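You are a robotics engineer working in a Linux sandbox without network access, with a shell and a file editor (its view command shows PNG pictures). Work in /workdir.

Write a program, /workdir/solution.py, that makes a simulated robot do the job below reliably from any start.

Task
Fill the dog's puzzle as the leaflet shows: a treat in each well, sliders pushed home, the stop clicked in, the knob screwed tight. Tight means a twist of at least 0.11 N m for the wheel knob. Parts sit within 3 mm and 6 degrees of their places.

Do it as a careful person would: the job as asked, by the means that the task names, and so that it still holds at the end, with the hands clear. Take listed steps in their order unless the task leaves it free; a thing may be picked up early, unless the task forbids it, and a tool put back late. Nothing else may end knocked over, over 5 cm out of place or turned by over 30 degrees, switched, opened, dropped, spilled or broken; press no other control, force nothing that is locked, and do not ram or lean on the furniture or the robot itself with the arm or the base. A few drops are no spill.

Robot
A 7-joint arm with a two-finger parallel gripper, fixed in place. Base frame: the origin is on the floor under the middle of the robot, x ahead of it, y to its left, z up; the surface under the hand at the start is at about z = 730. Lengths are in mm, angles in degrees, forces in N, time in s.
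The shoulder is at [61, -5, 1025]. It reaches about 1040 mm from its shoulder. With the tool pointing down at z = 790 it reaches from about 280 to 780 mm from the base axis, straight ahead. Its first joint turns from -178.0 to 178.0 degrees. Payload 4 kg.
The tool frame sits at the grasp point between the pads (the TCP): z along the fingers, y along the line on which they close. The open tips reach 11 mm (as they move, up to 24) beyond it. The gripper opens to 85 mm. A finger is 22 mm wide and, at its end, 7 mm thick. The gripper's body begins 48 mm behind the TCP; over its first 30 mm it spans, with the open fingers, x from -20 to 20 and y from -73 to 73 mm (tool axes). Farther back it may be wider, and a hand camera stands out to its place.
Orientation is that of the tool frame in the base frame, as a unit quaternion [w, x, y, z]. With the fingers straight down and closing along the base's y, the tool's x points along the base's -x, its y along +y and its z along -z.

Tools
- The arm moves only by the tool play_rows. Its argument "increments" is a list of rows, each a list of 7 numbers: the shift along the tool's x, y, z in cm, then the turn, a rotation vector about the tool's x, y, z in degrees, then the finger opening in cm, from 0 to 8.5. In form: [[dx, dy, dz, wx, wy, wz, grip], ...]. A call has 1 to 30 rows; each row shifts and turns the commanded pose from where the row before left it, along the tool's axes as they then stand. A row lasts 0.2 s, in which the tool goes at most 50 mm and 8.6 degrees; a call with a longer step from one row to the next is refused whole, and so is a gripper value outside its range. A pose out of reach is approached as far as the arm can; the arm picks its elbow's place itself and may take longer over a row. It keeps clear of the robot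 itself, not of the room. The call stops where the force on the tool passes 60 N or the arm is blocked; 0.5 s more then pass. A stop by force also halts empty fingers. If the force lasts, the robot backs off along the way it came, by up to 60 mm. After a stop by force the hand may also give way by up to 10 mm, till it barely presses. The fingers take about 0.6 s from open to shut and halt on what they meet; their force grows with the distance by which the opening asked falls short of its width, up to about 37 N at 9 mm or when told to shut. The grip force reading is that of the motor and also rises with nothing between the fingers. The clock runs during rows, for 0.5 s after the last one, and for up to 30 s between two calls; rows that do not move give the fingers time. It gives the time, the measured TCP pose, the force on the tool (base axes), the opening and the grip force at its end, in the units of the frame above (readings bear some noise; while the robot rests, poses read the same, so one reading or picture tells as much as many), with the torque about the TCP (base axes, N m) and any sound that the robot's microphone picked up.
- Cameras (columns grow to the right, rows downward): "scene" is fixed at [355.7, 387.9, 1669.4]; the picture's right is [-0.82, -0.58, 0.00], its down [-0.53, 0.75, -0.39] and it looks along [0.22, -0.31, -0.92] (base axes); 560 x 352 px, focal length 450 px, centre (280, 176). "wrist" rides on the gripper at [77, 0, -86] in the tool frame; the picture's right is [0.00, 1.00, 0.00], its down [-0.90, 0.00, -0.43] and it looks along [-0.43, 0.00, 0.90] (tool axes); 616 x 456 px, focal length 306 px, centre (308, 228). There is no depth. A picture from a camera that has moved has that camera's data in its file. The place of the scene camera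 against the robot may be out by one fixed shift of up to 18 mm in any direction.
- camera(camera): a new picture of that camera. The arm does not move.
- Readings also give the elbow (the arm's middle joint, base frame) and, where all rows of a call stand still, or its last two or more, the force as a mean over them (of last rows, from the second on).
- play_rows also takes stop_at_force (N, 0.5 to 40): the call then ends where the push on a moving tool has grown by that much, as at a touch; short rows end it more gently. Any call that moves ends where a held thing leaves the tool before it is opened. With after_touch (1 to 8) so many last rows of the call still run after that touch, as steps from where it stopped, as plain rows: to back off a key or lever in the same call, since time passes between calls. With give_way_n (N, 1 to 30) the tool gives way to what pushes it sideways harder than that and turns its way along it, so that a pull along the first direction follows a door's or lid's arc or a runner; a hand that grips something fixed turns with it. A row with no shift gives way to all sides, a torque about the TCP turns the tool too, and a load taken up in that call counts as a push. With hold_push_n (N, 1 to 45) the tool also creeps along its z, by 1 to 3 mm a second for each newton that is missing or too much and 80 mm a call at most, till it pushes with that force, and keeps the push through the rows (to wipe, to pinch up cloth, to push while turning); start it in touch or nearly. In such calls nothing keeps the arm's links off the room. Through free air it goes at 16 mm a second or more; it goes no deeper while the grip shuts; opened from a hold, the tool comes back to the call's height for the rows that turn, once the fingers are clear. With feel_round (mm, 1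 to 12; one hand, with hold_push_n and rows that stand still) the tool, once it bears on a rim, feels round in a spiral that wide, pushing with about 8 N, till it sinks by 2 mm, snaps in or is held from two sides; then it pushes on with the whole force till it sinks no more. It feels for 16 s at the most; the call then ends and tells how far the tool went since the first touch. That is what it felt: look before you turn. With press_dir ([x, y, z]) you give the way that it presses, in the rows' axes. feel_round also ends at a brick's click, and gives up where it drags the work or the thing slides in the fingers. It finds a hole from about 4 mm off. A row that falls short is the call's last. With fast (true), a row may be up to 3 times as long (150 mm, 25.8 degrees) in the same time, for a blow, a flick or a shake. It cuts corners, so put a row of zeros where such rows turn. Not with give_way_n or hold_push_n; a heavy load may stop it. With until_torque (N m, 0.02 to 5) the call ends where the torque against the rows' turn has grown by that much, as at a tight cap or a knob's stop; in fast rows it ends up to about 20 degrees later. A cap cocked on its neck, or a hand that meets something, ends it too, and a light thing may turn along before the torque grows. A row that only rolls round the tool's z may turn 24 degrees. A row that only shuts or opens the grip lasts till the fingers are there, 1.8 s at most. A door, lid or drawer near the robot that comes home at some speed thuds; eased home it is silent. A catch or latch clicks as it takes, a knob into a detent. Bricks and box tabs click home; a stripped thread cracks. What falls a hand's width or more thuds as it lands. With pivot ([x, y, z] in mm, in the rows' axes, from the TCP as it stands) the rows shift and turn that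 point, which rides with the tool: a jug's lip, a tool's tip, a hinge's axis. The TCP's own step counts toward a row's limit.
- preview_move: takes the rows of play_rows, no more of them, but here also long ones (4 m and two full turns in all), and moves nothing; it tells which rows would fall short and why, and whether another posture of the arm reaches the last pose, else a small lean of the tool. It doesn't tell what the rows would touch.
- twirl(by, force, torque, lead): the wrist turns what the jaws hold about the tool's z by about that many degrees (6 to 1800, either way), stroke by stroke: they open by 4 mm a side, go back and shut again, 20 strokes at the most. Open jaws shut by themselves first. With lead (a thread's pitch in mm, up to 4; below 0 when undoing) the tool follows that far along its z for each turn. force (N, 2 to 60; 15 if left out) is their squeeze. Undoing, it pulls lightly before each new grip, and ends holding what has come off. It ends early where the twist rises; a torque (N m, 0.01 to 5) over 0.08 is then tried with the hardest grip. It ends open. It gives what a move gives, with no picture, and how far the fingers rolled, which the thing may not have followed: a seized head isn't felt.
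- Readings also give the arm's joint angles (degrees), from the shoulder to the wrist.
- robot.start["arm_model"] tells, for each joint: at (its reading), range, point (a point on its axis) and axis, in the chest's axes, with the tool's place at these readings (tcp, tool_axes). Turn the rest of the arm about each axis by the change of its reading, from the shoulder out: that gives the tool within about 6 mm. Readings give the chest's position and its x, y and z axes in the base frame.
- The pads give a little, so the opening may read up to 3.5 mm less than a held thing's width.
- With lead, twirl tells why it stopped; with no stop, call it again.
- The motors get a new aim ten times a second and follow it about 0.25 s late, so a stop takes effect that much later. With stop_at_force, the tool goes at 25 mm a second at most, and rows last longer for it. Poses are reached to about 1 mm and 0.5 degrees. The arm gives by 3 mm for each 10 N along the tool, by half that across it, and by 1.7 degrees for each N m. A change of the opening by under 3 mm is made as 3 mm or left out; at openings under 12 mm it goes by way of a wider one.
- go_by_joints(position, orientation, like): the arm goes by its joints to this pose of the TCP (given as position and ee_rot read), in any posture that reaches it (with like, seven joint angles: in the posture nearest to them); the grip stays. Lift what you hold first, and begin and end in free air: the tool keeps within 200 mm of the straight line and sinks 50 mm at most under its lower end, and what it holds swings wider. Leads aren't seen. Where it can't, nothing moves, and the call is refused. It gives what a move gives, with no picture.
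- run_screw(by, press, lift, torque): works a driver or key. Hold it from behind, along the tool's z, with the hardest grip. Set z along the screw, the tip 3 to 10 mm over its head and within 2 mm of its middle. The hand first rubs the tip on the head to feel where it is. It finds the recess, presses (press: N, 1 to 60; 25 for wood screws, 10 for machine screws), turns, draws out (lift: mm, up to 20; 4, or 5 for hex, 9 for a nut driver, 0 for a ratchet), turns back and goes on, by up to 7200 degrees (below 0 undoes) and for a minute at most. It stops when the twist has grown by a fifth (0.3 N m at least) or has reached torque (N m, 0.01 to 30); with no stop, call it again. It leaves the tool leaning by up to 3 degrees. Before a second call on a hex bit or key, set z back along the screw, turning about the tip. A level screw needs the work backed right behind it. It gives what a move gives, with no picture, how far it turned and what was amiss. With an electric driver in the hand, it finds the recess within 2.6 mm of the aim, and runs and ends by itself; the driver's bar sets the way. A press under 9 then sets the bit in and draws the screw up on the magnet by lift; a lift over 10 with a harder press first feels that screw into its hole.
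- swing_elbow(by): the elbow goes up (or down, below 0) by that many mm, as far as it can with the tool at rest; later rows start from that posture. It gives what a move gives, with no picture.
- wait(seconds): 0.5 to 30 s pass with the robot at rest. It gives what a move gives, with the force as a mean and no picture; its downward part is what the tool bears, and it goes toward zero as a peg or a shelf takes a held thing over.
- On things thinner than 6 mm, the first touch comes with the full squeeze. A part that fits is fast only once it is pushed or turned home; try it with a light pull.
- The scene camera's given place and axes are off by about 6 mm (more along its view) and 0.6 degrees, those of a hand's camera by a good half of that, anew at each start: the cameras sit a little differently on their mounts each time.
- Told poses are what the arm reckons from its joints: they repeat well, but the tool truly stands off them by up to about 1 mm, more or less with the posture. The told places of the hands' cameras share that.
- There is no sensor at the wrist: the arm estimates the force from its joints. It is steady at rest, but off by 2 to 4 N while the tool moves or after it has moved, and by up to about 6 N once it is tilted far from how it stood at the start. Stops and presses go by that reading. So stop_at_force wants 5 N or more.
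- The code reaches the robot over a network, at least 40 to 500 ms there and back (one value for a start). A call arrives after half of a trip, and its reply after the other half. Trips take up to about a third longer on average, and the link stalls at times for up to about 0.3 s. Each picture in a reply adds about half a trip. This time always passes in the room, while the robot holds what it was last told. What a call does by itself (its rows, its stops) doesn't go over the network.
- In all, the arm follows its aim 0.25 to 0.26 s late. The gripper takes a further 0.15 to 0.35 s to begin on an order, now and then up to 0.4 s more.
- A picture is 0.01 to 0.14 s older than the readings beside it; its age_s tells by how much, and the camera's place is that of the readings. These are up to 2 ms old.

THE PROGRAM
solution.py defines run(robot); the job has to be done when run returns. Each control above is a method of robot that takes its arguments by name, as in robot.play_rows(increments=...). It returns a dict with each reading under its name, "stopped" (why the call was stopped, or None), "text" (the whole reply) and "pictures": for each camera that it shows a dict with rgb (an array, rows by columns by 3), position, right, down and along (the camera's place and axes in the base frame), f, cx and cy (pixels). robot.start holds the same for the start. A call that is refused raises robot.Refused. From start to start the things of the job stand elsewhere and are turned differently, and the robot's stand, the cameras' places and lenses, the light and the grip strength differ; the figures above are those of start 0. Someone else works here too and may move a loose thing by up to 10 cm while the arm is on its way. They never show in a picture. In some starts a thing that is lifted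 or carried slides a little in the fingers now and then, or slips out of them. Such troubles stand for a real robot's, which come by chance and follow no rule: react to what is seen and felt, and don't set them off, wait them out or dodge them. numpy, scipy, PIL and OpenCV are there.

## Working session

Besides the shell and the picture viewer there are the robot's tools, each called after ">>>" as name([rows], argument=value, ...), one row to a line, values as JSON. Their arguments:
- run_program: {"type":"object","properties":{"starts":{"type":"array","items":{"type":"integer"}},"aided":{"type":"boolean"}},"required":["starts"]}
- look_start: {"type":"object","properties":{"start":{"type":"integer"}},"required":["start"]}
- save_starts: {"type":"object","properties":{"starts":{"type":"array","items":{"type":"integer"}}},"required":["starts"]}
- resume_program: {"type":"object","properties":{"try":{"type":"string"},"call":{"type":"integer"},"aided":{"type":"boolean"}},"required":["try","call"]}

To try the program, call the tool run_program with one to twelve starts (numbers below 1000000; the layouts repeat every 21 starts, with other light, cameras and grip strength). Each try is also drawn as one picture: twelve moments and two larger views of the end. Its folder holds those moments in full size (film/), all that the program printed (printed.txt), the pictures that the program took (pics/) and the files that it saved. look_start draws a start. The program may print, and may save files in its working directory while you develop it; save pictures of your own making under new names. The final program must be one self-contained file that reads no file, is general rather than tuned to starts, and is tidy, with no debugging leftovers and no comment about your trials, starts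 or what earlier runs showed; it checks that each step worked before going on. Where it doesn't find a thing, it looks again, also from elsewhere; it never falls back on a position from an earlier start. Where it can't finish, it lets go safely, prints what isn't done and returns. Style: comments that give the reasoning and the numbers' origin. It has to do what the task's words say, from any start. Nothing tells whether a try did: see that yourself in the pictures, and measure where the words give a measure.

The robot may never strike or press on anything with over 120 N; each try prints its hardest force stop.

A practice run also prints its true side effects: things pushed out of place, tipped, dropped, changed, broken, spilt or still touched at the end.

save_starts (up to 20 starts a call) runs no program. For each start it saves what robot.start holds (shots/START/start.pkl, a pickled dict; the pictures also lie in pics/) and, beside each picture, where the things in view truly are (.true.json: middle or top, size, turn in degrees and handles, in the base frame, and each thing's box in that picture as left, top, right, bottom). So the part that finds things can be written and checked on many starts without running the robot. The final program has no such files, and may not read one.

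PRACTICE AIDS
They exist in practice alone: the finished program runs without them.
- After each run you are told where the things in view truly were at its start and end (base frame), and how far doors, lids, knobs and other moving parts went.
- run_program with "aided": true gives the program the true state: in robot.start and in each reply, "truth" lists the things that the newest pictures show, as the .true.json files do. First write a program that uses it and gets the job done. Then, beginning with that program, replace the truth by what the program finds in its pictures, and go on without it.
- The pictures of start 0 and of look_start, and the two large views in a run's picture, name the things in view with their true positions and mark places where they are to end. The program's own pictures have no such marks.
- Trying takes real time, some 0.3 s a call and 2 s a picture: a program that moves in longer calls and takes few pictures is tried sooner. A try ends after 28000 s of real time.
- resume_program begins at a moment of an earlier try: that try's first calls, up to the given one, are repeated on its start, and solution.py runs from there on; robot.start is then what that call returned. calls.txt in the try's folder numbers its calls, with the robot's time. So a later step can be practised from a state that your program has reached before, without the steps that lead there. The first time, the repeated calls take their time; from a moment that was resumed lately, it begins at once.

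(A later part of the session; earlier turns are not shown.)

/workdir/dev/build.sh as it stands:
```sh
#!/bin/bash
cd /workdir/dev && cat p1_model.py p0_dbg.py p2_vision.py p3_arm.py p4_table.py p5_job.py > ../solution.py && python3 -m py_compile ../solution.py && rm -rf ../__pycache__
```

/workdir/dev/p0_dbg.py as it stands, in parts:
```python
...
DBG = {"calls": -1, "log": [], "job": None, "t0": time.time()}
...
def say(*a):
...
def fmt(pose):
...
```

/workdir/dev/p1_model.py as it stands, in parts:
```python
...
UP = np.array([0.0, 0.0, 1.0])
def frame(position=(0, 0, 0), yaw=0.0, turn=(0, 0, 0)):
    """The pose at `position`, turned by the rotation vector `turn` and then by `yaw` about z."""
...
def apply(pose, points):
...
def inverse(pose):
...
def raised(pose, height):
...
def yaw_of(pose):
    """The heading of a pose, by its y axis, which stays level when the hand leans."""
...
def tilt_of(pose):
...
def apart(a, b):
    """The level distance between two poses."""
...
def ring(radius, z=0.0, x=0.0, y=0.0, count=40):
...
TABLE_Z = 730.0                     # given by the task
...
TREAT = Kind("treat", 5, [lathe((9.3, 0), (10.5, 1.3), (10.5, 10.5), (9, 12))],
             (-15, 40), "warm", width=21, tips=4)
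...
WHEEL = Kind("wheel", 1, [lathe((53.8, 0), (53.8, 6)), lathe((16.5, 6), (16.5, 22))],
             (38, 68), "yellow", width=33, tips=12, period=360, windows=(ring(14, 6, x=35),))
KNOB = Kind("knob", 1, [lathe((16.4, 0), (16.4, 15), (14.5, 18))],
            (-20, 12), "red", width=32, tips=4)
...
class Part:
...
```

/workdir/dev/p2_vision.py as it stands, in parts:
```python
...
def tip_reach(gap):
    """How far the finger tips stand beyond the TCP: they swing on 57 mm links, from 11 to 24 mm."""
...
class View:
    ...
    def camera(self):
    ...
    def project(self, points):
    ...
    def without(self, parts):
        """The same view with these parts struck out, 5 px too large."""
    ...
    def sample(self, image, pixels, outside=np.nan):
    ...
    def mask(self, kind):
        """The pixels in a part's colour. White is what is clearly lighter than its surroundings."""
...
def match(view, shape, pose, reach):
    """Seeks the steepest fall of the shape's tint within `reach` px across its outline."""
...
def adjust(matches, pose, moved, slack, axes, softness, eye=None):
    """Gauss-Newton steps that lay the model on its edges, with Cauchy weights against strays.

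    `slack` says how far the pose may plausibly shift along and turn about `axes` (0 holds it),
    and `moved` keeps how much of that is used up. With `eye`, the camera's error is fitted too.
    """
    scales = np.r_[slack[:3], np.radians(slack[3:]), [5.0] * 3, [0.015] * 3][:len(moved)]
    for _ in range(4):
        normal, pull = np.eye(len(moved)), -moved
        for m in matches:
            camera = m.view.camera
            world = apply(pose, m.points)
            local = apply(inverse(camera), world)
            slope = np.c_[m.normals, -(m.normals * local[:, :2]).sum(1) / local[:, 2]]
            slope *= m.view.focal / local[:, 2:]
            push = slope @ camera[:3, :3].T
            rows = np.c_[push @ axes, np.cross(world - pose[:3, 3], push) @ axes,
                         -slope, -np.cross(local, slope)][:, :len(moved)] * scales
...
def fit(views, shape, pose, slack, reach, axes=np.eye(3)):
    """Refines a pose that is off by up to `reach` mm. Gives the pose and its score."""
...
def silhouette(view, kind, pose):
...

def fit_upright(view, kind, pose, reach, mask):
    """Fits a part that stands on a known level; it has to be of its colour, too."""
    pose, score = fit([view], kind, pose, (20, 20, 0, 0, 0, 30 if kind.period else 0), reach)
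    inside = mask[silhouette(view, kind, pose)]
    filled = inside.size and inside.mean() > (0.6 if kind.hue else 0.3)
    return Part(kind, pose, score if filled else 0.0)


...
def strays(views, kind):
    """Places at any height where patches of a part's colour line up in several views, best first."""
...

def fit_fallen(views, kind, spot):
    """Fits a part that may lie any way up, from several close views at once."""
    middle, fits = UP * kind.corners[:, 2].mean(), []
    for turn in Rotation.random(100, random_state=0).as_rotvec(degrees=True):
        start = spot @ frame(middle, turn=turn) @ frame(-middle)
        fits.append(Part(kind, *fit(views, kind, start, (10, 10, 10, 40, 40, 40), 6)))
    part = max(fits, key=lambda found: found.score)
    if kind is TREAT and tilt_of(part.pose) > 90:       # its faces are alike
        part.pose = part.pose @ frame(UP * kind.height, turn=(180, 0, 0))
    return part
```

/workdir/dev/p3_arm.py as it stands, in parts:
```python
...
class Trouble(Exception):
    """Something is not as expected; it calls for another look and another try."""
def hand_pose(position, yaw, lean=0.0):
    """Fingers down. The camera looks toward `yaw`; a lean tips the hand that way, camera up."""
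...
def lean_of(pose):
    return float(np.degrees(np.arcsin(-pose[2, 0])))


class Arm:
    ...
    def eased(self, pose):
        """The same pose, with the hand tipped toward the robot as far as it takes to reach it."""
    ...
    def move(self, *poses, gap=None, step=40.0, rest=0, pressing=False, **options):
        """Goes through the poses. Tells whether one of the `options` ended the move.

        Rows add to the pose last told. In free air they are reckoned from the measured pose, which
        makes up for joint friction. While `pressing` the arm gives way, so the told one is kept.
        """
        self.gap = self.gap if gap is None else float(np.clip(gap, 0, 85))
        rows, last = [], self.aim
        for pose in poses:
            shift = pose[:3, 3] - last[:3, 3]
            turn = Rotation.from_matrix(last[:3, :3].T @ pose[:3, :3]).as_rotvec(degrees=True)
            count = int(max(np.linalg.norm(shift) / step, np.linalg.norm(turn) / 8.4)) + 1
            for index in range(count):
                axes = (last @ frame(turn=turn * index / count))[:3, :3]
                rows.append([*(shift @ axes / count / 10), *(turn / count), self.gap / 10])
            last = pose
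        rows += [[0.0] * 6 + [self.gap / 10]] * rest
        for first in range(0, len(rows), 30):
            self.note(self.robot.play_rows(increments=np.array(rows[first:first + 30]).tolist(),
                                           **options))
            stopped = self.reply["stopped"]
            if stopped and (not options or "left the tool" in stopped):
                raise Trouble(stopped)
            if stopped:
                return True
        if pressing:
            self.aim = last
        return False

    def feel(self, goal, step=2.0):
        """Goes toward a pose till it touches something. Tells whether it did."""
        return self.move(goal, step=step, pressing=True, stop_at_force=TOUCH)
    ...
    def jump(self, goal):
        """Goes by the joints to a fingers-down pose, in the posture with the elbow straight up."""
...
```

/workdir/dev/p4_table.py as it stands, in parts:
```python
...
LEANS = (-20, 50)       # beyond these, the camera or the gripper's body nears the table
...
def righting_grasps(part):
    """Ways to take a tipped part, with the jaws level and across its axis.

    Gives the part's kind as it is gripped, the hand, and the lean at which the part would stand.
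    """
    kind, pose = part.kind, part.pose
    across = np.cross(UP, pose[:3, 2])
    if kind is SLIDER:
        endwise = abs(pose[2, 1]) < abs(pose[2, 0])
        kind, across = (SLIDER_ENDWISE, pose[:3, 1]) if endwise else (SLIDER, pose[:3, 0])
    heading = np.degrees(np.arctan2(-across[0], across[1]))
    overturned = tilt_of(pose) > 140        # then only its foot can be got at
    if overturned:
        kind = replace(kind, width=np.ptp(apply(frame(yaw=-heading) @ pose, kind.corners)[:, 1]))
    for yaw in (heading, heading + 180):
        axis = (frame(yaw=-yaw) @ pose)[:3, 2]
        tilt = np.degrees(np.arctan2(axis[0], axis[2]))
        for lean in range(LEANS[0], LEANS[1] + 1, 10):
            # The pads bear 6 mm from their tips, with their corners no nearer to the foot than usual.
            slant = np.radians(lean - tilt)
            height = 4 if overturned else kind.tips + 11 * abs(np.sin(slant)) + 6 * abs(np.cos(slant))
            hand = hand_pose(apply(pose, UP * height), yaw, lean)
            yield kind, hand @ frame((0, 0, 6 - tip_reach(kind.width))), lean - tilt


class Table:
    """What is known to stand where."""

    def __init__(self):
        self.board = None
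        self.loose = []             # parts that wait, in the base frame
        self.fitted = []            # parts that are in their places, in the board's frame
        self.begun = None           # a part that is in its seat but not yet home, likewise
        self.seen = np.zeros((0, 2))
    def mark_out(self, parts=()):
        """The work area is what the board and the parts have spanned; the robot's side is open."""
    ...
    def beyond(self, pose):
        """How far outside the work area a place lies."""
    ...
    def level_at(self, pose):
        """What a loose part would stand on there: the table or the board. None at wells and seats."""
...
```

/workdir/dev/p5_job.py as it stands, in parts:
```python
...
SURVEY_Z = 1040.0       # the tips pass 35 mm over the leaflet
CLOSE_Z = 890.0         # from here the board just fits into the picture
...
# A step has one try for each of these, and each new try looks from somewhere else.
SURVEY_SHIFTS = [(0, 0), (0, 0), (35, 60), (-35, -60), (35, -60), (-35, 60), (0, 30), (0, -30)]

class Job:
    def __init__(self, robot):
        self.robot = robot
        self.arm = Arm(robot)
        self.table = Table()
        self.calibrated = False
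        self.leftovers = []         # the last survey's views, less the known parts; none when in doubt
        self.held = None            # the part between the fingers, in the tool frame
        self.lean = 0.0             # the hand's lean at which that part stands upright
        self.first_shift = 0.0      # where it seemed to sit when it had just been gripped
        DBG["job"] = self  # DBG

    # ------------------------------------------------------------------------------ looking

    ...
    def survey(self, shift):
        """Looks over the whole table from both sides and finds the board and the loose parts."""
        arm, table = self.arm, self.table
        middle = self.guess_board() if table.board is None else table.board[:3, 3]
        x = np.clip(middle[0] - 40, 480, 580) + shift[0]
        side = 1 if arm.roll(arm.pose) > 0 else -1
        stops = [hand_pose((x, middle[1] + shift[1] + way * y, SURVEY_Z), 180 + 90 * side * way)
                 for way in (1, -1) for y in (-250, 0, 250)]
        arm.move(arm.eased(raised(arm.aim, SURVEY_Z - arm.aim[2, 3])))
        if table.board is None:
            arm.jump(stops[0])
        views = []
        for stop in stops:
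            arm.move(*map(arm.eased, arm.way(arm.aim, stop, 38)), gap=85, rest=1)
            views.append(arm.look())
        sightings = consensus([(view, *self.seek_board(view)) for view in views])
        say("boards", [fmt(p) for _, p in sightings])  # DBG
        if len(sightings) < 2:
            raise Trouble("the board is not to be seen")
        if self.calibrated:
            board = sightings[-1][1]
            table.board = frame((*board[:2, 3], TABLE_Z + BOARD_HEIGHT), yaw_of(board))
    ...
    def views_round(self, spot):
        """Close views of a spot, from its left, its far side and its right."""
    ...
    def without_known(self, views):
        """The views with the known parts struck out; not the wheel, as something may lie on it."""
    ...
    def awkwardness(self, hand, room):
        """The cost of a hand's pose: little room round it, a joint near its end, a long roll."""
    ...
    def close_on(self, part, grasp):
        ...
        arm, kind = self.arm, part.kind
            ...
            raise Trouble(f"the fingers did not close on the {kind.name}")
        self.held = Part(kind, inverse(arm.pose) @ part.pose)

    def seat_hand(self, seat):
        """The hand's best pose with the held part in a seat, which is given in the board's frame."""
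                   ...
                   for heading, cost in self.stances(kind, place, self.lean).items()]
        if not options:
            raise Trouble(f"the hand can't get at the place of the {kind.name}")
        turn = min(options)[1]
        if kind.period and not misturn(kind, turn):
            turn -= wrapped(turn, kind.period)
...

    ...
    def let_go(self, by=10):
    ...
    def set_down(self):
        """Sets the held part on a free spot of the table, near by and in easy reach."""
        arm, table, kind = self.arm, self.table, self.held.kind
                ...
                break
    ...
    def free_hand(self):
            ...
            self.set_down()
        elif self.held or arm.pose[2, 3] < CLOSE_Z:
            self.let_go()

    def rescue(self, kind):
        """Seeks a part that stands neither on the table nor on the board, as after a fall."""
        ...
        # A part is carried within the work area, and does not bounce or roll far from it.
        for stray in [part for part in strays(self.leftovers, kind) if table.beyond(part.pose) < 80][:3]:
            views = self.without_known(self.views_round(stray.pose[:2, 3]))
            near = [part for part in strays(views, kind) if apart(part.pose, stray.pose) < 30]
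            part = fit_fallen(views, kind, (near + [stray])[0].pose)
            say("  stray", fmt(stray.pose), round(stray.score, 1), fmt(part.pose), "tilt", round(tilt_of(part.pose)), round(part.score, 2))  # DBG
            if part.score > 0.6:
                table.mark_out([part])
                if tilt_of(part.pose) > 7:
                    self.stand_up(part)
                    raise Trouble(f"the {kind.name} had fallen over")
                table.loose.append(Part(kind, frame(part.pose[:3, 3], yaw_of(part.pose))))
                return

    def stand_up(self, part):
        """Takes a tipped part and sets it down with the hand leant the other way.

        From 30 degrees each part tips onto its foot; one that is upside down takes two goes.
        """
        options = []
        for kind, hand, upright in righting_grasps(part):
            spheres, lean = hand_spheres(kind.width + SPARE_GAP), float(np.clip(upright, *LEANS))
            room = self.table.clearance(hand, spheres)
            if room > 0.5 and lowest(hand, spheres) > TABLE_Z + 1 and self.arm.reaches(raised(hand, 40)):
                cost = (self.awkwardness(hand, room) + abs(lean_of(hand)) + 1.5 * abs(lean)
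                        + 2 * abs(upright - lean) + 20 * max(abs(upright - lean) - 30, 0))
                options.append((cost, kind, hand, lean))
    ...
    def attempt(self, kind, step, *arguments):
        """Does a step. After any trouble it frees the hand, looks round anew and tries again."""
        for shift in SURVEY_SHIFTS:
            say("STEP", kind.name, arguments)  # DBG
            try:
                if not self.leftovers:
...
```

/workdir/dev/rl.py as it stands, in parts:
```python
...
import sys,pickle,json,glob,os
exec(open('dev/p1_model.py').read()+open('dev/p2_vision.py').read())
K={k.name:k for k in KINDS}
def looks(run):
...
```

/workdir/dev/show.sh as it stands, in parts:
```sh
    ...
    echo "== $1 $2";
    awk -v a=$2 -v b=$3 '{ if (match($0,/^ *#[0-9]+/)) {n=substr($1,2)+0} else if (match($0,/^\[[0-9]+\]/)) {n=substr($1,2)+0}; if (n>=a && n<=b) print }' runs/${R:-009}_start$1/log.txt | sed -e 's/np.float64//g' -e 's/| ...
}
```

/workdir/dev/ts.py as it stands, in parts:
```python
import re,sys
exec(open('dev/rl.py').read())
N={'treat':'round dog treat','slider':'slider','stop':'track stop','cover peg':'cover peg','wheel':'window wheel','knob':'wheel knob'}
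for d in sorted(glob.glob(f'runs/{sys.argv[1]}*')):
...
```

```bash
cd /workdir; mkdir -p dev/old3; cp dev/p[0-6]_*.py dev/old3/; python3 - <<'E'
import re
def sub(f,a,b,n=1):
    s=open(f).read(); assert s.count(a)>=1,(f,a[:60]); assert n!=1 or s.count(a)==1,(f,a[:60],s.count(a)); open(f,'w').write(s.replace(a,b))
A='dev/p3_arm.py'; V='dev/p2_vision.py'; T='dev/p4_table.py'; J='dev/p5_job.py'
sub(A,"np.arcsin(-pose[2, 0])","np.arcsin(pose[2, 0])")
sub(A,"""        if pressing:
            self.aim = last
        return False
""","""        if pressing:
            self.aim = last
        elif not options and np.linalg.norm(self.pose[:3, 3] - last[:3, 3]) > 8:
            raise Trouble("the arm falls short of its goal")
        return False
""")
# vision
sub(V,'''def fit_upright(view, kind, pose, reach, mask):
    """Fits a part that stands on a known level; it has to be of its colour, too."""
    pose, score = fit([view], kind, pose, (20, 20, 0, 0, 0, 30 if kind.period else 0), reach)
    inside = mask[silhouette(view, kind, pose)]
    filled = inside.size and inside.mean() > (0.6 if kind.hue else 0.3)
    return Part(kind, pose, score if filled else 0.0)
''','''def filled(view, kind, pose, mask):
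    """Whether the part's outline is filled with its colour; of the white peg, the lit side will do."""
    inside = mask[silhouette(view, kind, pose)]
    return inside.size > 0 and inside.mean() > (0.6 if kind.hue else 0.3)


def fit_upright(view, kind, pose, reach, mask):
    """Fits a part that stands on a known level."""
    pose, score = fit([view], kind, pose, (20, 20, 0, 0, 0, 30 if kind.period else 0), reach)
    return Part(kind, pose, score * filled(view, kind, pose, mask))
''')
s=open(V).read()
s=s[:s.index('def fit_fallen')]+'''def bore_on_top(views, pose):
    """Whether the knob's dark bore is in the face that a fit takes for its top."""
    votes = 0.0
    for view in views:
        sight = apply(inverse(pose), view.camera[:3, 3])
        facing = sight[2] / np.linalg.norm(sight)
        middle, rim = (np.median(view.sample(view.hsv[..., 2], view.project(
            apply(pose, ring(radius, KNOB.height * (facing > 0)))), 0)) for radius in (3, 11))
        votes += facing ** 3 * (1 if middle < 0.8 * rim else -1)
    return votes > 0


def fit_fallen(views, kind, spot):
    """Fits a part that may lie any way up, from several close views at once."""
    def best(turns, tipping):
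        middle = UP * kind.corners[:, 2].mean()
        fits = [fit(views, kind, spot @ frame(middle, turn=turn) @ frame(-middle),
                    (10, 10, 10, tipping, tipping, 40), 6) for turn in turns]
        return max(fits, key=lambda found: found[1])

    # The flat wheel can lean on something, but not roll over.
    turns = [turn for turn in Rotation.random(1000, random_state=0).as_rotvec(degrees=True)
             if kind is not WHEEL or tilt_of(frame(turn=turn)) < 35]
    pose, score = best(turns[:100], 40)
    # The freedom to tip always gains a little, so only a clear gain counts.
    upright = best([UP * yaw for yaw in np.arange(0, kind.period or 1, 30)], 0)
    if upright[1] > score - 0.12:
        pose, score = upright
    if (kind is TREAT and tilt_of(pose) > 90) or (kind is KNOB and bore_on_top(views, pose)):
        pose = pose @ frame(UP * kind.height, turn=(180, 0, 0))     # both ends have the same outline
    return Part(kind, pose, score * (sum(filled(view, kind, pose, view.mask(kind)) for view in views) > 1))
'''
open(V,'w').write(s)
# table
s=open(T).read()
a=s.index("    heading = np.degrees(np.arctan2(-across[0], across[1]))"); b=s.index("class Table")
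s=s[:a]+'''    heading = np.degrees(np.arctan2(-across[0], across[1]))
    by_foot = replace(kind, width=np.ptp(apply(frame(yaw=-heading) @ pose, kind.corners)[:, 1]))
    for yaw in (heading, heading + 180):
        axis = (frame(yaw=-yaw) @ pose)[:3, 2]
        tilt = np.degrees(np.arctan2(axis[0], axis[2]))
        for lean in range(LEANS[0], LEANS[1] + 1, 10):
            # The pads bear 6 mm from their tips, with their corners no nearer to the foot than usual.
            slant = np.radians(lean - tilt)
            usual = kind.tips + 11 * abs(np.sin(slant)) + 6 * abs(np.cos(slant))
            for gripped, height, possible in ((kind, usual, abs(tilt) < 140),
                                              (by_foot, 4, abs(tilt) > 60 and kind is not WHEEL)):
                if possible:
                    hand = hand_pose(apply(pose, UP * height), yaw, lean)
                    yield gripped, hand @ frame((0, 0, 6 - tip_reach(gripped.width))), lean - tilt


'''+s[b:]
s=s.replace('''    """Ways to take a tipped part, with the jaws level and across its axis.
''','''    """Ways to take a tipped part by its grip or its foot, with the jaws level and across its axis.
''')
open(T,'w').write(s)
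# job
sub(J,"SURVEY_SHIFTS = [(0, 0), (0, 0), (35, 60), (-35, -60), (35, -60), (-35, 60), (0, 30), (0, -30)]",
      "SURVEY_SHIFTS = [(0, 0), (0, 0), (35, 60), (-35, -60), (35, -60), (-35, 60), (0, 30), (0, -30),\n                 (20, 0), (-20, 0)]")
sub(J,"""        self.first_shift = 0.0      # where it seemed to sit when it had just been gripped
""","""        self.first_shift = 0.0      # where it seemed to sit when it had just been gripped
        self.taken_at = None        # the hand's pose when it was gripped
        self.wary = False           # whether the next part may have tipped over
""")
sub(J,"""        arm.move(arm.eased(raised(arm.aim, SURVEY_Z - arm.aim[2, 3])))
        if table.board is None:
            arm.jump(stops[0])
""","""        arm.move(arm.eased(raised(arm.aim, SURVEY_Z - arm.aim[2, 3])))
        # Reach and roll are reckoned with the elbow up. A move by joints may sink by 50 mm.
        if table.board is None or abs(arm.reply["joint angles"][2]) > 60:
            arm.move(arm.eased(raised(arm.aim, 50)))
            arm.jump(arm.eased(raised(stops[0], 50)))
""")
sub(J,"""        for _ in range(4):
            plan = self.plan(part, places)
""","""        if self.wary:
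            self.table.loose.remove(part)
            if not self.examine(kind, part.pose):
                self.table.loose.append(part)
            part = self.table.loose[-1]
        for _ in range(4):
            plan = self.plan(part, places)
""")
sub(J,"""        self.held = Part(kind, inverse(arm.pose) @ part.pose)

""","""        self.held, self.taken_at = Part(kind, inverse(arm.pose) @ part.pose), arm.pose

""")
sub(J,'''        """Sets the held part on a free spot of the table, near by and in easy reach."""''','''        """Sets the held part on a free spot near by and in easy reach, else where it came from."""''')
sub(J,"""        if not options:
            raise Trouble(f"there is no room to set the {kind.name} down")
        hand = hand_pose(*min(options)[1:], self.lean)
""","""        hand = hand_pose(*min(options)[1:], self.lean) if options else self.taken_at
""")
sub(J,"""        elif self.held or arm.pose[2, 3] < CLOSE_Z:
            self.let_go()
""","""        elif self.held or arm.pose[2, 3] < CLOSE_Z:
            self.wary = self.wary or self.held is not None
            self.let_go()
""")
s=open(J).read()
a=s.index("        for stray in [part for part in strays(self.leftovers"); b=s.index("    def stand_up")
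s=s[:a]+'''        for stray in [part for part in strays(self.leftovers, kind) if table.beyond(part.pose) < 80][:3]:
            if self.examine(kind, stray.pose):
                return

    def examine(self, kind, spot):
        """Looks at a spot from three sides. Tells whether a part stands there, and notes it as loose."""
        table, views = self.table, self.without_known(self.views_round(spot[:2, 3]))
        near = [part.pose for part in strays(views, kind) if apart(part.pose, spot) < 30]
        part = fit_fallen(views, kind, (near + [spot])[0])
        level, foot = table.level_at(part.pose), apply(part.pose, kind.corners)[:, 2].min()
        say("  stray", fmt(spot), fmt(part.pose), "tilt", round(tilt_of(part.pose)), round(part.score, 2), level, round(foot))  # DBG
        if part.score < 0.6 or (level == TABLE_Z and foot > TABLE_Z + 9):   # as a print on the leaflet is
            return False
        table.mark_out([part])
        if tilt_of(part.pose) > 7:
            self.wary = True
            self.stand_up(part)
            raise Trouble(f"the {kind.name} had fallen over")
        z = level if level and abs(foot - level) < 4 else foot
        table.loose.append(Part(kind, frame((*part.pose[:2, 3], z), yaw_of(part.pose))))
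        return True

'''+s[b:]
open(J,'w').write(s)
sub(J,"""        for shift in SURVEY_SHIFTS:
            say("STEP", kind.name, arguments)  # DBG
""","""        for failures, shift in enumerate(SURVEY_SHIFTS):
            say("STEP", kind.name, arguments)  # DBG
            self.wary = failures > 1 or (failures > 0 and self.wary)
""")
sub(J,"""                cost = (self.awkwardness(hand, room) + abs(lean_of(hand)) + 1.5 * abs(lean)
""","""                cost = (self.awkwardness(hand, room) + abs(lean_of(hand)) + 1.5 * abs(lean) + 4 * kind.width
""")
E
dev/build.sh
cat > dev/tf3.py <<'E'
import time,re
exec(open('dev/rl.py').read())
N={'treat':'round dog treat','slider':'slider','stop':'track stop','cover peg':'cover peg','wheel':'window wheel','knob':'wheel knob'}
from multiprocessing import Pool
def one(a):
    run,c,kind,spot=a
    L=looks(run); cs=[k for k in L if k<=c][-3:]; k=K[kind]
    r=L[cs[-1]]; known=[Part(K[n],p) for n,p in r['loose'] if n!='wheel']+[Part(K[n],r['board']@p) for n,p in r['fitted'] if n!='wheel']
    V=[v.without(known) for v in views(L,cs).values()]
    spot=frame(spot); near=[p.pose for p in strays(V,k) if apart(p.pose,spot)<30]
    p=fit_fallen(V,k,(near+[spot])[0]); ce=apply(p.pose,UP*k.height/2)
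    T=[t for q in cs for t in L[q]['truth']]
    t=min(T,key=lambda t:np.linalg.norm(np.subtract(t['centre'],ce))) if T else dict(name='?',centre=ce,tilt=-1)
    return f"{run} {c} {kind}: tilt {tilt_of(p.pose):.0f} score {p.score:.2f} foot {apply(p.pose,k.corners)[:,2].min():.0f} | {t['name']} {t.get('tilt')} {(ce-t['centre']).round()}"
jobs=[]
for d in sorted(glob.glob('runs/010*')):
    kind=None;seen=set()
    for line in open(d+'/log.txt'):
        m=re.match(r'\[(\d+)\] STEP ([a-z ]+) \(',line)
        if m: kind=m[2]
        m=re.match(r'\[(\d+)\] +stray \(([-\d.]+),([-\d.]+),([-\d.]+)',line)
        if m:
            key=(kind,round(float(m[2])/15),round(float(m[3])/15))
            if key not in seen: seen.add(key); jobs.append((os.path.basename(d),int(m[1]),kind,[float(m[i]) for i in (2,3,4)]))
with Pool(os.cpu_count()) as P:
    for s in P.imap(one,jobs): print(s,flush=True)
E
nproc; time OMP_NUM_THREADS=1 python3 dev/tf3.py
```

```text
2
010_start101 108 cover peg: tilt 101 score 0.72 foot 730 | cover peg 99 [-1. -0.  0.]
010_start101 132 cover peg: tilt 101 score 0.69 foot 730 | cover peg 99 [-1. -0.  1.]
010_start101 377 wheel: tilt 21 score 1.00 foot 730 | window wheel 21 [ 0. -1.  1.]
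010_start102 106 cover peg: tilt 100 score 0.86 foot 730 | cover peg 99 [ 0. -1.  0.]
010_start102 189 stop: tilt 114 score 1.00 foot 729 | track stop 114 [-0. -1. -1.]
010_start103 108 wheel: tilt 20 score 0.99 foot 729 | window wheel 20 [ 0. -1. -0.]
010_start103 248 cover peg: tilt 0 score 0.73 foot 773 | capacitor 0 [ 0.  0. 19.]
010_start104 57 wheel: tilt 19 score 1.00 foot 730 | window wheel 19 [ 0.  0. -0.]
010_start104 197 treat: tilt 0 score 0.99 foot 731 | round dog treat 0 [0. 0. 1.]
010_start107 60 cover peg: tilt 100 score 0.88 foot 730 | cover peg 99 [-0. -0.  1.]
010_start111 183 cover peg: tilt 99 score 0.77 foot 730 | cover peg 99 [-0. -0.  0.]
010_start112 143 treat: tilt 81 score 0.00 foot 757 | slider 0 [73. 45. 25.]
010_start112 219 treat: tilt 80 score 0.00 foot 779 | round dog treat 0 [117. -16.  54.]
010_start112 257 treat: tilt 72 score 0.00 foot 775 | slider 0 [86. 46. 43.]
010_start112 266 treat: tilt 74 score 0.00 foot 776 | slider 0 [89.  2. 43.]
010_start112 311 treat: tilt 67 score 0.00 foot 769 | puzzle leaflet 0 [-62.  86. -82.]
010_start112 358 treat: tilt 77 score 0.00 foot 774 | slider 0 [93.  1. 41.]
010_start112 367 treat: tilt 63 score 0.00 foot 785 | slider 0 [82. 47. 52.]
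010_start112 385 slider: tilt 83 score 0.00 foot 717 | round dog treat 0 [-1.  7.  8.]
010_start112 394 slider: tilt 101 score 0.00 foot 765 | slider 0 [89.  3. 41.]
010_start112 403 slider: tilt 0 score 0.00 foot 762 | slider 0 [118. -24.  32.]
010_start112 437 slider: tilt 0 score 0.00 foot 762 | slider 121 [  54. -117.   33.]
010_start112 446 slider: tilt 0 score 0.00 foot 737 | slider 0 [127.  54.   7.]
010_start112 489 cover peg: tilt 102 score 0.91 foot 730 | cover peg 99 [ 1. -0.  1.]
010_start113 174 treat: tilt 88 score 0.97 foot 760 | ? -1 [0. 0. 0.]
real	0m29.391s
user	0m57.126s
sys	0m0.470s
```

>>> run_program(starts=[200,201,202,203,204,205,206,207,208,209,210,211])

```text
start 200: the program ran to its end; ended at 484 s after 205 calls; force stops 0; side effects: none; picture: runs/011_start200/film.png
truly, at the start (base frame, mm): dog puzzle board middle [559.0, 49.0, 760.0], turned -89.0 degrees; round dog treat middle [707.0, 145.0, 736.0], turned 54.0 degrees; round dog treat middle [400.0, 322.0, 736.0], turned -112.0 degrees; round dog treat middle [472.0, 284.0, 736.0], turned 105.0 degrees; round dog treat middle [421.0, 274.0, 736.0], turned 172.0 degrees; round dog treat middle [387.0, 91.0, 736.0], turned -13.0 degrees; window wheel middle [599.0, 285.0, 741.0], turned 136.0 degrees; slider middle [492.0, -178.0, 744.0], turned -51.0 degrees; slider middle [382.0, -164.0, 744.0], turned -138.0 degrees; cover peg middle [396.0, -38.0, 753.0], turned 138.0 degrees; wheel knob middle [476.0, 217.0, 739.0], turned -72.0 degrees; track stop middle [719.0, -211.0, 744.0], turned 67.0 degrees
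truly, at the end (base frame, mm): dog puzzle board middle [559.0, 49.0, 760.0], turned -89.0 degrees; window wheel middle [558.0, 116.0, 771.0], turned -89.0 degrees; slider middle [612.0, 16.0, 774.0], turned -89.0 degrees; slider middle [575.0, 16.0, 774.0], turned -89.0 degrees; cover peg middle [592.0, -47.0, 775.0], turned 168.0 degrees; wheel knob middle [558.0, 115.0, 792.0], turned 154.0 degrees; track stop middle [517.0, 14.0, 774.0], turned -32.0 degrees; puzzle leaflet middle [848.0, 131.0, 863.0], turned -92.0 degrees; capacitor middle [595.0, 428.0, 777.0], turned -70.0 degrees; small valve middle [531.0, 437.0, 767.0], turned -90.0 degrees; small valve middle [475.0, 437.0, 767.0], turned -90.0 degrees; tall valve middle [595.0, 497.0, 791.0], turned -120.0 degrees; small valve middle [531.0, 493.0, 767.0], turned -90.0 degrees; pilot bulb middle [473.0, 495.0, 753.0], turned -90.0 degrees; valve block middle [535.0, 497.0, 739.0], turned -90.0 degrees
The puzzle is filled and the knob is tight.

start 201: the program ran to its end; ended at 643 s after 272 calls; force stops 0; side effects: none; picture: runs/011_start201/film.png
truly, at the start (base frame, mm): dog puzzle board middle [525.0, 165.0, 760.0], turned -90.0 degrees; round dog treat middle [408.0, 402.0, 736.0], turned -98.0 degrees; round dog treat middle [350.0, 279.0, 736.0], turned -145.0 degrees; round dog treat middle [654.0, 133.0, 736.0], turned 163.0 degrees; round dog treat middle [393.0, 131.0, 736.0], turned -28.0 degrees; round dog treat middle [377.0, 190.0, 736.0], turned 72.0 degrees; window wheel middle [601.0, 389.0, 741.0], turned 13.0 degrees; slider middle [405.0, -78.0, 744.0], turned 128.0 degrees; slider middle [632.0, -43.0, 744.0], turned 114.0 degrees; cover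 peg middle [547.0, -33.0, 753.0], turned -84.0 degrees; wheel knob middle [336.0, 371.0, 739.0], turned 50.0 degrees; track stop middle [328.0, 122.0, 744.0], turned -48.0 degrees; puzzle leaflet middle [797.0, 122.0, 863.0], turned -86.0 degrees
truly, at the end (base frame, mm): dog puzzle board middle [505.0, 188.0, 760.0], turned -91.0 degrees; window wheel middle [506.0, 255.0, 771.0], turned -90.0 degrees; slider middle [557.0, 154.0, 774.0], turned 89.0 degrees; slider middle [521.0, 154.0, 774.0], turned -91.0 degrees; cover peg middle [535.0, 90.0, 775.0], turned -124.0 degrees; wheel knob middle [506.0, 254.0, 792.0], turned -86.0 degrees; track stop middle [462.0, 155.0, 774.0], turned -48.0 degrees; capacitor middle [545.0, 528.0, 777.0], turned -70.0 degrees; small valve middle [481.0, 537.0, 767.0], turned -90.0 degrees; puzzle leaflet middle [797.0, 122.0, 863.0], turned -86.0 degrees; small valve middle [425.0, 537.0, 767.0], turned -90.0 degrees; tall valve middle [545.0, 597.0, 791.0], turned -120.0 degrees; small valve middle [481.0, 593.0, 767.0], turned -90.0 degrees; pilot bulb middle [423.0, 595.0, 753.0], turned -90.0 degrees; valve block middle [485.0, 597.0, 739.0], turned -90.0 degrees; output valve middle [479.0, 662.0, 782.0], turned -105.0 degrees
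Looking again: the board is not where it was
Looking again: stopped in row 3: the held thing left the tool; the commanded pose is now the measured one
The puzzle is filled and the knob is tight.

start 202: the program ran to its end; ended at 500 s after 227 calls; force stops 0; side effects: none; picture: runs/011_start202/film.png
truly, at the start (base frame, mm): dog puzzle board middle [605.0, 139.0, 760.0], turned 102.0 degrees; round dog treat middle [365.0, 438.0, 736.0], turned 70.0 degrees; round dog treat middle [389.0, 229.0, 736.0], turned -145.0 degrees; round dog treat middle [489.0, 431.0, 736.0], turned -92.0 degrees; round dog treat middle [413.0, 180.0, 736.0], turned -16.0 degrees; round dog treat middle [370.0, 153.0, 736.0], turned -115.0 degrees; window wheel middle [597.0, 401.0, 741.0], turned 23.0 degrees; slider middle [663.0, -112.0, 744.0], turned 108.0 degrees; slider middle [441.0, -134.0, 744.0], turned -107.0 degrees; cover peg middle [542.0, -64.0, 753.0], turned -78.0 degrees; wheel knob middle [423.0, 71.0, 739.0], turned -64.0 degrees; track stop middle [432.0, -50.0, 744.0], turned 146.0 degrees; small valve middle [475.0, 537.0, 767.0], turned -90.0 degrees; small valve middle [531.0, 537.0, 767.0], turned -90.0 degrees; pilot bulb middle [473.0, 595.0, 753.0], turned -90.0 degrees; capacitor middle [595.0, 528.0, 777.0], turned -70.0 degrees
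truly, at the end (base frame, mm): dog puzzle board middle [604.0, 139.0, 760.0], turned 102.0 degrees; window wheel middle [617.0, 74.0, 771.0], turned 103.0 degrees; slider middle [545.0, 161.0, 774.0], turned -78.0 degrees; slider middle [581.0, 168.0, 774.0], turned -78.0 degrees; cover peg middle [552.0, 228.0, 775.0], turned -39.0 degrees; wheel knob middle [618.0, 74.0, 792.0], turned 172.0 degrees; track stop middle [638.0, 181.0, 774.0], turned 168.0 degrees; puzzle leaflet middle [846.0, 69.0, 863.0], turned -94.0 degrees
Looking again: the fingers did not close on the cover peg
The puzzle is filled and the knob is tight.

start 203: the program ran to its end; ended at 476 s after 218 calls; force stops 0; side effects: none; picture: runs/011_start203/film.png
truly, at the start (base frame, mm): dog puzzle board middle [669.0, 117.0, 760.0], turned -89.0 degrees; round dog treat middle [501.0, 129.0, 736.0], turned -63.0 degrees; round dog treat middle [538.0, 20.0, 736.0], turned -37.0 degrees; round dog treat middle [560.0, 383.0, 736.0], turned 128.0 degrees; round dog treat middle [545.0, 167.0, 736.0], turned 170.0 degrees; round dog treat middle [482.0, -27.0, 736.0], turned -21.0 degrees; window wheel middle [755.0, 342.0, 741.0], turned 118.0 degrees; slider middle [807.0, 170.0, 744.0], turned -174.0 degrees; slider middle [738.0, -172.0, 744.0], turned 91.0 degrees; cover peg middle [708.0, -94.0, 753.0], turned 103.0 degrees; wheel knob middle [582.0, 297.0, 739.0], turned 99.0 degrees; track stop middle [596.0, -121.0, 744.0], turned 79.0 degrees; small valve middle [575.0, 487.0, 767.0], turned -90.0 degrees; small valve middle [631.0, 487.0, 767.0], turned -90.0 degrees
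truly, at the end (base frame, mm): dog puzzle board middle [669.0, 118.0, 760.0], turned -89.0 degrees; window wheel middle [668.0, 184.0, 771.0], turned -88.0 degrees; slider middle [722.0, 85.0, 774.0], turned -89.0 degrees; slider middle [686.0, 84.0, 774.0], turned -89.0 degrees; cover peg middle [701.0, 21.0, 775.0], turned 64.0 degrees; wheel knob middle [667.0, 184.0, 792.0], turned -26.0 degrees; track stop middle [627.0, 83.0, 774.0], turned 100.0 degrees; capacitor middle [695.0, 478.0, 777.0], turned -70.0 degrees; puzzle leaflet middle [975.0, 90.0, 863.0], turned -92.0 degrees; small valve middle [631.0, 487.0, 767.0], turned -90.0 degrees; small valve middle [575.0, 487.0, 767.0], turned -90.0 degrees; tall valve middle [695.0, 547.0, 791.0], turned -120.0 degrees; small valve middle [631.0, 543.0, 767.0], turned -90.0 degrees; valve block middle [635.0, 547.0, 739.0], turned -90.0 degrees
The puzzle is filled and the knob is tight.

start 204: the program ran to its end; ended at 449 s after 206 calls; force stops 0; side effects: none; picture: runs/011_start204/film.png
truly, at the start (base frame, mm): dog puzzle board middle [728.0, 156.0, 760.0], turned -96.0 degrees; round dog treat middle [666.0, 367.0, 736.0], turned -167.0 degrees; round dog treat middle [567.0, 78.0, 736.0], turned 125.0 degrees; round dog treat middle [556.0, 447.0, 736.0], turned 10.0 degrees; round dog treat middle [606.0, 434.0, 736.0], turned 57.0 degrees; round dog treat middle [574.0, 130.0, 736.0], turned -174.0 degrees; window wheel middle [767.0, 399.0, 741.0], turned 175.0 degrees; slider middle [748.0, -66.0, 744.0], turned -176.0 degrees; slider middle [840.0, -19.0, 744.0], turned 71.0 degrees; cover peg middle [567.0, -22.0, 753.0], turned 6.0 degrees; wheel knob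 middle [587.0, 309.0, 739.0], turned -92.0 degrees; track stop middle [524.0, 237.0, 744.0], turned -45.0 degrees
truly, at the end (base frame, mm): dog puzzle board middle [728.0, 157.0, 760.0], turned -96.0 degrees; window wheel middle [735.0, 223.0, 771.0], turned -97.0 degrees; slider middle [776.0, 118.0, 774.0], turned 84.0 degrees; slider middle [740.0, 121.0, 774.0], turned 84.0 degrees; cover peg middle [748.0, 56.0, 775.0], turned -41.0 degrees; wheel knob middle [735.0, 222.0, 792.0], turned 136.0 degrees; track stop middle [682.0, 127.0, 774.0], turned -61.0 degrees; puzzle leaflet middle [1016.0, 211.0, 863.0], turned -87.0 degrees; capacitor middle [745.0, 528.0, 777.0], turned -70.0 degrees; small valve middle [681.0, 537.0, 767.0], turned -90.0 degrees; small valve middle [625.0, 537.0, 767.0], turned -90.0 degrees; tall valve middle [745.0, 597.0, 791.0], turned -120.0 degrees; small valve middle [681.0, 593.0, 767.0], turned -90.0 degrees; valve block middle [685.0, 597.0, 739.0], turned -90.0 degrees
The puzzle is filled and the knob is tight.

start 205: the program ran to its end; ended at 530 s after 204 calls; force stops 0; side effects: none; picture: runs/011_start205/film.png
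truly, at the start (base frame, mm): dog puzzle board middle [585.0, 104.0, 760.0], turned -84.0 degrees; round dog treat middle [439.0, 355.0, 736.0], turned 109.0 degrees; round dog treat middle [417.0, 222.0, 736.0], turned 100.0 degrees; round dog treat middle [519.0, 343.0, 736.0], turned -162.0 degrees; round dog treat middle [397.0, 121.0, 736.0], turned 82.0 degrees; round dog treat middle [438.0, 103.0, 736.0], turned 3.0 degrees; window wheel middle [638.0, 360.0, 741.0], turned 8.0 degrees; slider middle [463.0, -75.0, 744.0], turned 136.0 degrees; slider middle [568.0, -170.0, 744.0], turned 27.0 degrees; cover peg middle [694.0, -157.0, 753.0], turned -70.0 degrees; wheel knob middle [377.0, -70.0, 739.0], turned 70.0 degrees; track stop middle [597.0, -73.0, 744.0], turned 178.0 degrees; small valve middle [475.0, 487.0, 767.0], turned -90.0 degrees; small valve middle [531.0, 487.0, 767.0], turned -90.0 degrees; capacitor middle [595.0, 478.0, 777.0], turned -70.0 degrees; small valve middle [531.0, 543.0, 767.0], turned -90.0 degrees
truly, at the end (base frame, mm): dog puzzle board middle [585.0, 104.0, 760.0], turned -85.0 degrees; window wheel middle [579.0, 169.0, 771.0], turned -84.0 degrees; slider middle [640.0, 75.0, 774.0], turned 96.0 degrees; slider middle [604.0, 71.0, 774.0], turned -85.0 degrees; cover peg middle [625.0, 10.0, 775.0], turned -95.0 degrees; wheel knob middle [579.0, 169.0, 792.0], turned -9.0 degrees; track stop middle [546.0, 66.0, 774.0], turned -167.0 degrees; puzzle leaflet middle [844.0, 42.0, 863.0], turned -89.0 degrees; capacitor middle [595.0, 478.0, 777.0], turned -70.0 degrees; small valve middle [531.0, 487.0, 767.0], turned -90.0 degrees; small valve middle [475.0, 487.0, 767.0], turned -90.0 degrees; tall valve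 middle [595.0, 547.0, 791.0], turned -120.0 degrees; small valve middle [531.0, 543.0, 767.0], turned -90.0 degrees; valve block middle [535.0, 547.0, 739.0], turned -90.0 degrees; pilot bulb middle [473.0, 545.0, 753.0], turned -90.0 degrees
The puzzle is filled and the knob is tight.

start 206: the program ran to its end; ended at 485 s after 206 calls; force stops 0; side effects: none; picture: runs/011_start206/film.png
truly, at the start (base frame, mm): dog puzzle board middle [609.0, 84.0, 760.0], turned -95.0 degrees; round dog treat middle [562.0, 371.0, 736.0], turned -27.0 degrees; round dog treat middle [509.0, 310.0, 736.0], turned 63.0 degrees; round dog treat middle [440.0, 42.0, 736.0], turned 16.0 degrees; round dog treat middle [747.0, 202.0, 736.0], turned -141.0 degrees; round dog treat middle [490.0, 356.0, 736.0], turned -62.0 degrees; window wheel middle [688.0, 311.0, 741.0], turned -47.0 degrees; slider middle [457.0, 176.0, 744.0], turned 180.0 degrees; slider middle [691.0, -107.0, 744.0], turned 63.0 degrees; cover peg middle [606.0, -116.0, 753.0], turned -34.0 degrees; wheel knob middle [476.0, -96.0, 739.0], turned -25.0 degrees; track stop middle [498.0, -173.0, 744.0], turned -99.0 degrees; small valve middle [525.0, 487.0, 767.0], turned -90.0 degrees; small valve middle [581.0, 487.0, 767.0], turned -90.0 degrees; small valve middle [581.0, 543.0, 767.0], turned -90.0 degrees; cartridge fuse middle [523.0, 602.0, 750.0], turned -90.0 degrees
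truly, at the end (base frame, mm): dog puzzle board middle [609.0, 84.0, 760.0], turned -95.0 degrees; window wheel middle [615.0, 149.0, 771.0], turned -94.0 degrees; slider middle [657.0, 45.0, 774.0], turned -95.0 degrees; slider middle [621.0, 48.0, 774.0], turned -95.0 degrees; cover peg middle [630.0, -16.0, 775.0], turned 1.0 degrees; wheel knob middle [615.0, 150.0, 792.0], turned -116.0 degrees; track stop middle [563.0, 54.0, 774.0], turned -144.0 degrees; puzzle leaflet middle [911.0, 186.0, 863.0], turned -89.0 degrees; tall valve middle [645.0, 547.0, 791.0], turned -120.0 degrees
The puzzle is filled and the knob is tight.

start 207: the program ran to its end; ended at 563 s after 250 calls; force stops 0; side effects: none; picture: runs/011_start207/film.png
truly, at the start (base frame, mm): dog puzzle board middle [735.0, 88.0, 760.0], turned -90.0 degrees; round dog treat middle [613.0, 345.0, 736.0], turned -131.0 degrees; round dog treat middle [605.0, 124.0, 736.0], turned 147.0 degrees; round dog treat middle [565.0, 370.0, 736.0], turned 133.0 degrees; round dog treat middle [493.0, 319.0, 736.0], turned -180.0 degrees; round dog treat middle [598.0, 175.0, 736.0], turned -75.0 degrees; window wheel middle [795.0, 325.0, 741.0], turned 81.0 degrees; slider middle [528.0, 94.0, 744.0], turned 83.0 degrees; slider middle [669.0, -97.0, 744.0], turned -131.0 degrees; cover peg middle [599.0, -8.0, 753.0], turned 15.0 degrees; wheel knob middle [551.0, 258.0, 739.0], turned -3.0 degrees; track stop middle [563.0, -217.0, 744.0], turned -175.0 degrees
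truly, at the end (base frame, mm): dog puzzle board middle [735.0, 88.0, 760.0], turned -90.0 degrees; window wheel middle [735.0, 154.0, 771.0], turned -90.0 degrees; slider middle [751.0, 55.0, 774.0], turned 90.0 degrees; slider middle [787.0, 55.0, 774.0], turned -90.0 degrees; cover peg middle [766.0, -9.0, 775.0], turned 45.0 degrees; wheel knob middle [734.0, 154.0, 792.0], turned -126.0 degrees; track stop middle [692.0, 54.0, 774.0], turned 125.0 degrees; capacitor middle [745.0, 428.0, 777.0], turned -70.0 degrees; puzzle leaflet middle [985.0, -6.0, 863.0], turned -78.0 degrees; small valve middle [681.0, 437.0, 767.0], turned -90.0 degrees; small valve middle [625.0, 437.0, 767.0], turned -90.0 degrees; tall valve middle [745.0, 497.0, 791.0], turned -120.0 degrees; small valve middle [681.0, 493.0, 767.0], turned -90.0 degrees; valve block middle [685.0, 497.0, 739.0], turned -90.0 degrees; output valve middle [679.0, 562.0, 782.0], turned -105.0 degrees; output valve middle [745.0, 566.0, 782.0], turned -45.0 degrees
Looking again: the treat is not where it was
Looking again: the wheel is not home
The puzzle is filled and the knob is tight.

start 208: the program ran to its end; ended at 469 s after 207 calls; force stops 0; side effects: none; picture: runs/011_start208/film.png
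truly, at the start (base frame, mm): dog puzzle board middle [663.0, 119.0, 760.0], turned -90.0 degrees; round dog treat middle [489.0, 10.0, 736.0], turned -167.0 degrees; round dog treat middle [519.0, 321.0, 736.0], turned -138.0 degrees; round dog treat middle [786.0, 119.0, 736.0], turned 63.0 degrees; round dog treat middle [479.0, 380.0, 736.0], turned 113.0 degrees; round dog treat middle [502.0, 55.0, 736.0], turned 106.0 degrees; window wheel middle [661.0, 363.0, 741.0], turned -32.0 degrees; slider middle [697.0, -79.0, 744.0], turned -16.0 degrees; slider middle [524.0, 196.0, 744.0], turned 167.0 degrees; cover peg middle [540.0, -163.0, 753.0], turned 139.0 degrees; wheel knob middle [478.0, 508.0, 739.0], turned 33.0 degrees; track stop middle [519.0, -70.0, 744.0], turned -96.0 degrees
truly, at the end (base frame, mm): dog puzzle board middle [663.0, 119.0, 760.0], turned -90.0 degrees; window wheel middle [664.0, 184.0, 771.0], turned -90.0 degrees; slider middle [678.0, 84.0, 774.0], turned -90.0 degrees; slider middle [715.0, 85.0, 774.0], turned 90.0 degrees; cover peg middle [693.0, 21.0, 775.0], turned 159.0 degrees; wheel knob middle [664.0, 185.0, 792.0], turned -83.0 degrees; track stop middle [621.0, 85.0, 774.0], turned -77.0 degrees; puzzle leaflet middle [962.0, 168.0, 863.0], turned -87.0 degrees; capacitor middle [695.0, 478.0, 777.0], turned -70.0 degrees; small valve middle [631.0, 487.0, 767.0], turned -90.0 degrees; small valve middle [575.0, 487.0, 767.0], turned -90.0 degrees; tall valve middle [695.0, 547.0, 791.0], turned -120.0 degrees; small valve middle [631.0, 543.0, 767.0], turned -90.0 degrees; valve block middle [635.0, 547.0, 739.0], turned -90.0 degrees
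The puzzle is filled and the knob is tight.

start 209: the program ran to its end; ended at 540 s after 206 calls; force stops 0; side effects: none; picture: runs/011_start209/film.png
truly, at the start (base frame, mm): dog puzzle board middle [671.0, 152.0, 760.0], turned -88.0 degrees; round dog treat middle [452.0, 347.0, 736.0], turned -123.0 degrees; round dog treat middle [739.0, 331.0, 736.0], turned -3.0 degrees; round dog treat middle [505.0, 332.0, 736.0], turned -119.0 degrees; round dog treat middle [466.0, 38.0, 736.0], turned -23.0 degrees; round dog treat middle [545.0, 179.0, 736.0], turned 125.0 degrees; window wheel middle [607.0, 385.0, 741.0], turned 101.0 degrees; slider middle [493.0, 268.0, 744.0], turned 154.0 degrees; slider middle [641.0, -70.0, 744.0], turned 11.0 degrees; cover peg middle [515.0, -110.0, 753.0], turned -143.0 degrees; wheel knob middle [540.0, 96.0, 739.0], turned 89.0 degrees; track stop middle [758.0, -98.0, 744.0], turned 55.0 degrees
truly, at the end (base frame, mm): dog puzzle board middle [671.0, 151.0, 760.0], turned -88.0 degrees; window wheel middle [668.0, 217.0, 771.0], turned -89.0 degrees; slider middle [688.0, 118.0, 774.0], turned 92.0 degrees; slider middle [724.0, 119.0, 774.0], turned -88.0 degrees; cover peg middle [705.0, 55.0, 775.0], turned -121.0 degrees; wheel knob middle [669.0, 217.0, 792.0], turned -13.0 degrees; track stop middle [630.0, 116.0, 774.0], turned -43.0 degrees; puzzle leaflet middle [954.0, 201.0, 863.0], turned -87.0 degrees; capacitor middle [695.0, 528.0, 777.0], turned -70.0 degrees; small valve middle [631.0, 537.0, 767.0], turned -90.0 degrees; small valve middle [575.0, 537.0, 767.0], turned -90.0 degrees; tall valve middle [695.0, 597.0, 791.0], turned -120.0 degrees; small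 valve middle [631.0, 593.0, 767.0], turned -90.0 degrees; pilot bulb middle [573.0, 595.0, 753.0], turned -90.0 degrees; valve block middle [635.0, 597.0, 739.0], turned -90.0 degrees
The puzzle is filled and the knob is tight.

start 210: the program ran to its end; ended at 449 s after 207 calls; force stops 0; side effects: none; picture: runs/011_start210/film.png
truly, at the start (base frame, mm): dog puzzle board middle [662.0, 123.0, 760.0], turned 78.0 degrees; round dog treat middle [499.0, 340.0, 736.0], turned -91.0 degrees; round dog treat middle [512.0, 130.0, 736.0], turned 179.0 degrees; round dog treat middle [523.0, -20.0, 736.0], turned 41.0 degrees; round dog treat middle [451.0, 265.0, 736.0], turned 41.0 degrees; round dog treat middle [454.0, 336.0, 736.0], turned 35.0 degrees; window wheel middle [686.0, 360.0, 741.0], turned -15.0 degrees; slider middle [427.0, -57.0, 744.0], turned 90.0 degrees; slider middle [428.0, 63.0, 744.0], turned 31.0 degrees; cover peg middle [608.0, -103.0, 753.0], turned 71.0 degrees; wheel knob middle [516.0, 240.0, 739.0], turned 70.0 degrees; track stop middle [708.0, -147.0, 744.0], turned 151.0 degrees; small valve middle [525.0, 487.0, 767.0], turned -90.0 degrees; small valve middle [581.0, 487.0, 767.0], turned -90.0 degrees; capacitor middle [645.0, 478.0, 777.0], turned -70.0 degrees; pilot bulb middle [523.0, 545.0, 753.0], turned -90.0 degrees
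truly, at the end (base frame, mm): dog puzzle board middle [662.0, 123.0, 760.0], turned 78.0 degrees; window wheel middle [649.0, 59.0, 771.0], turned 78.0 degrees; slider middle [653.0, 159.0, 774.0], turned 78.0 degrees; slider middle [618.0, 168.0, 774.0], turned 78.0 degrees; cover peg middle [653.0, 226.0, 775.0], turned 79.0 degrees; wheel knob middle [648.0, 59.0, 792.0], turned -67.0 degrees; track stop middle [711.0, 148.0, 774.0], turned 150.0 degrees; puzzle leaflet middle [898.0, 158.0, 863.0], turned -92.0 degrees
The puzzle is filled and the knob is tight.

start 211: the program ran to its end; ended at 565 s after 234 calls; force stops 0; side effects: none; picture: runs/011_start211/film.png
truly, at the start (base frame, mm): dog puzzle board middle [665.0, 210.0, 760.0], turned -180.0 degrees; round dog treat middle [552.0, 419.0, 736.0], turned 21.0 degrees; round dog treat middle [602.0, 389.0, 736.0], turned 4.0 degrees; round dog treat middle [581.0, 340.0, 736.0], turned 19.0 degrees; round dog treat middle [459.0, 278.0, 736.0], turned 164.0 degrees; round dog treat middle [564.0, 466.0, 736.0], turned 112.0 degrees; window wheel middle [733.0, 396.0, 741.0], turned -51.0 degrees; slider middle [520.0, -57.0, 744.0], turned -10.0 degrees; slider middle [510.0, -133.0, 744.0], turned -135.0 degrees; cover peg middle [601.0, 8.0, 753.0], turned 171.0 degrees; wheel knob middle [543.0, 83.0, 739.0], turned -158.0 degrees; track stop middle [723.0, -22.0, 744.0], turned -41.0 degrees
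truly, at the end (base frame, mm): dog puzzle board middle [658.0, 210.0, 760.0], turned -179.0 degrees; window wheel middle [724.0, 212.0, 771.0], turned -178.0 degrees; slider middle [625.0, 158.0, 774.0], turned 1.0 degrees; slider middle [625.0, 195.0, 774.0], turned -179.0 degrees; cover peg middle [561.0, 179.0, 775.0], turned -157.0 degrees; wheel knob middle [724.0, 212.0, 792.0], turned 100.0 degrees; track stop middle [623.0, 252.0, 774.0], turned -41.0 degrees; puzzle leaflet middle [943.0, 79.0, 863.0], turned -81.0 degrees; capacitor middle [695.0, 528.0, 777.0], turned -70.0 degrees; small valve middle [631.0, 537.0, 767.0], turned -90.0 degrees; small valve middle [575.0, 537.0, 767.0], turned -90.0 degrees; tall valve middle [695.0, 597.0, 791.0], turned -120.0 degrees; small valve middle [631.0, 593.0, 767.0], turned -90.0 degrees
Looking again: the hand finds no way to take the slider
The puzzle is filled and the knob is tight.
```

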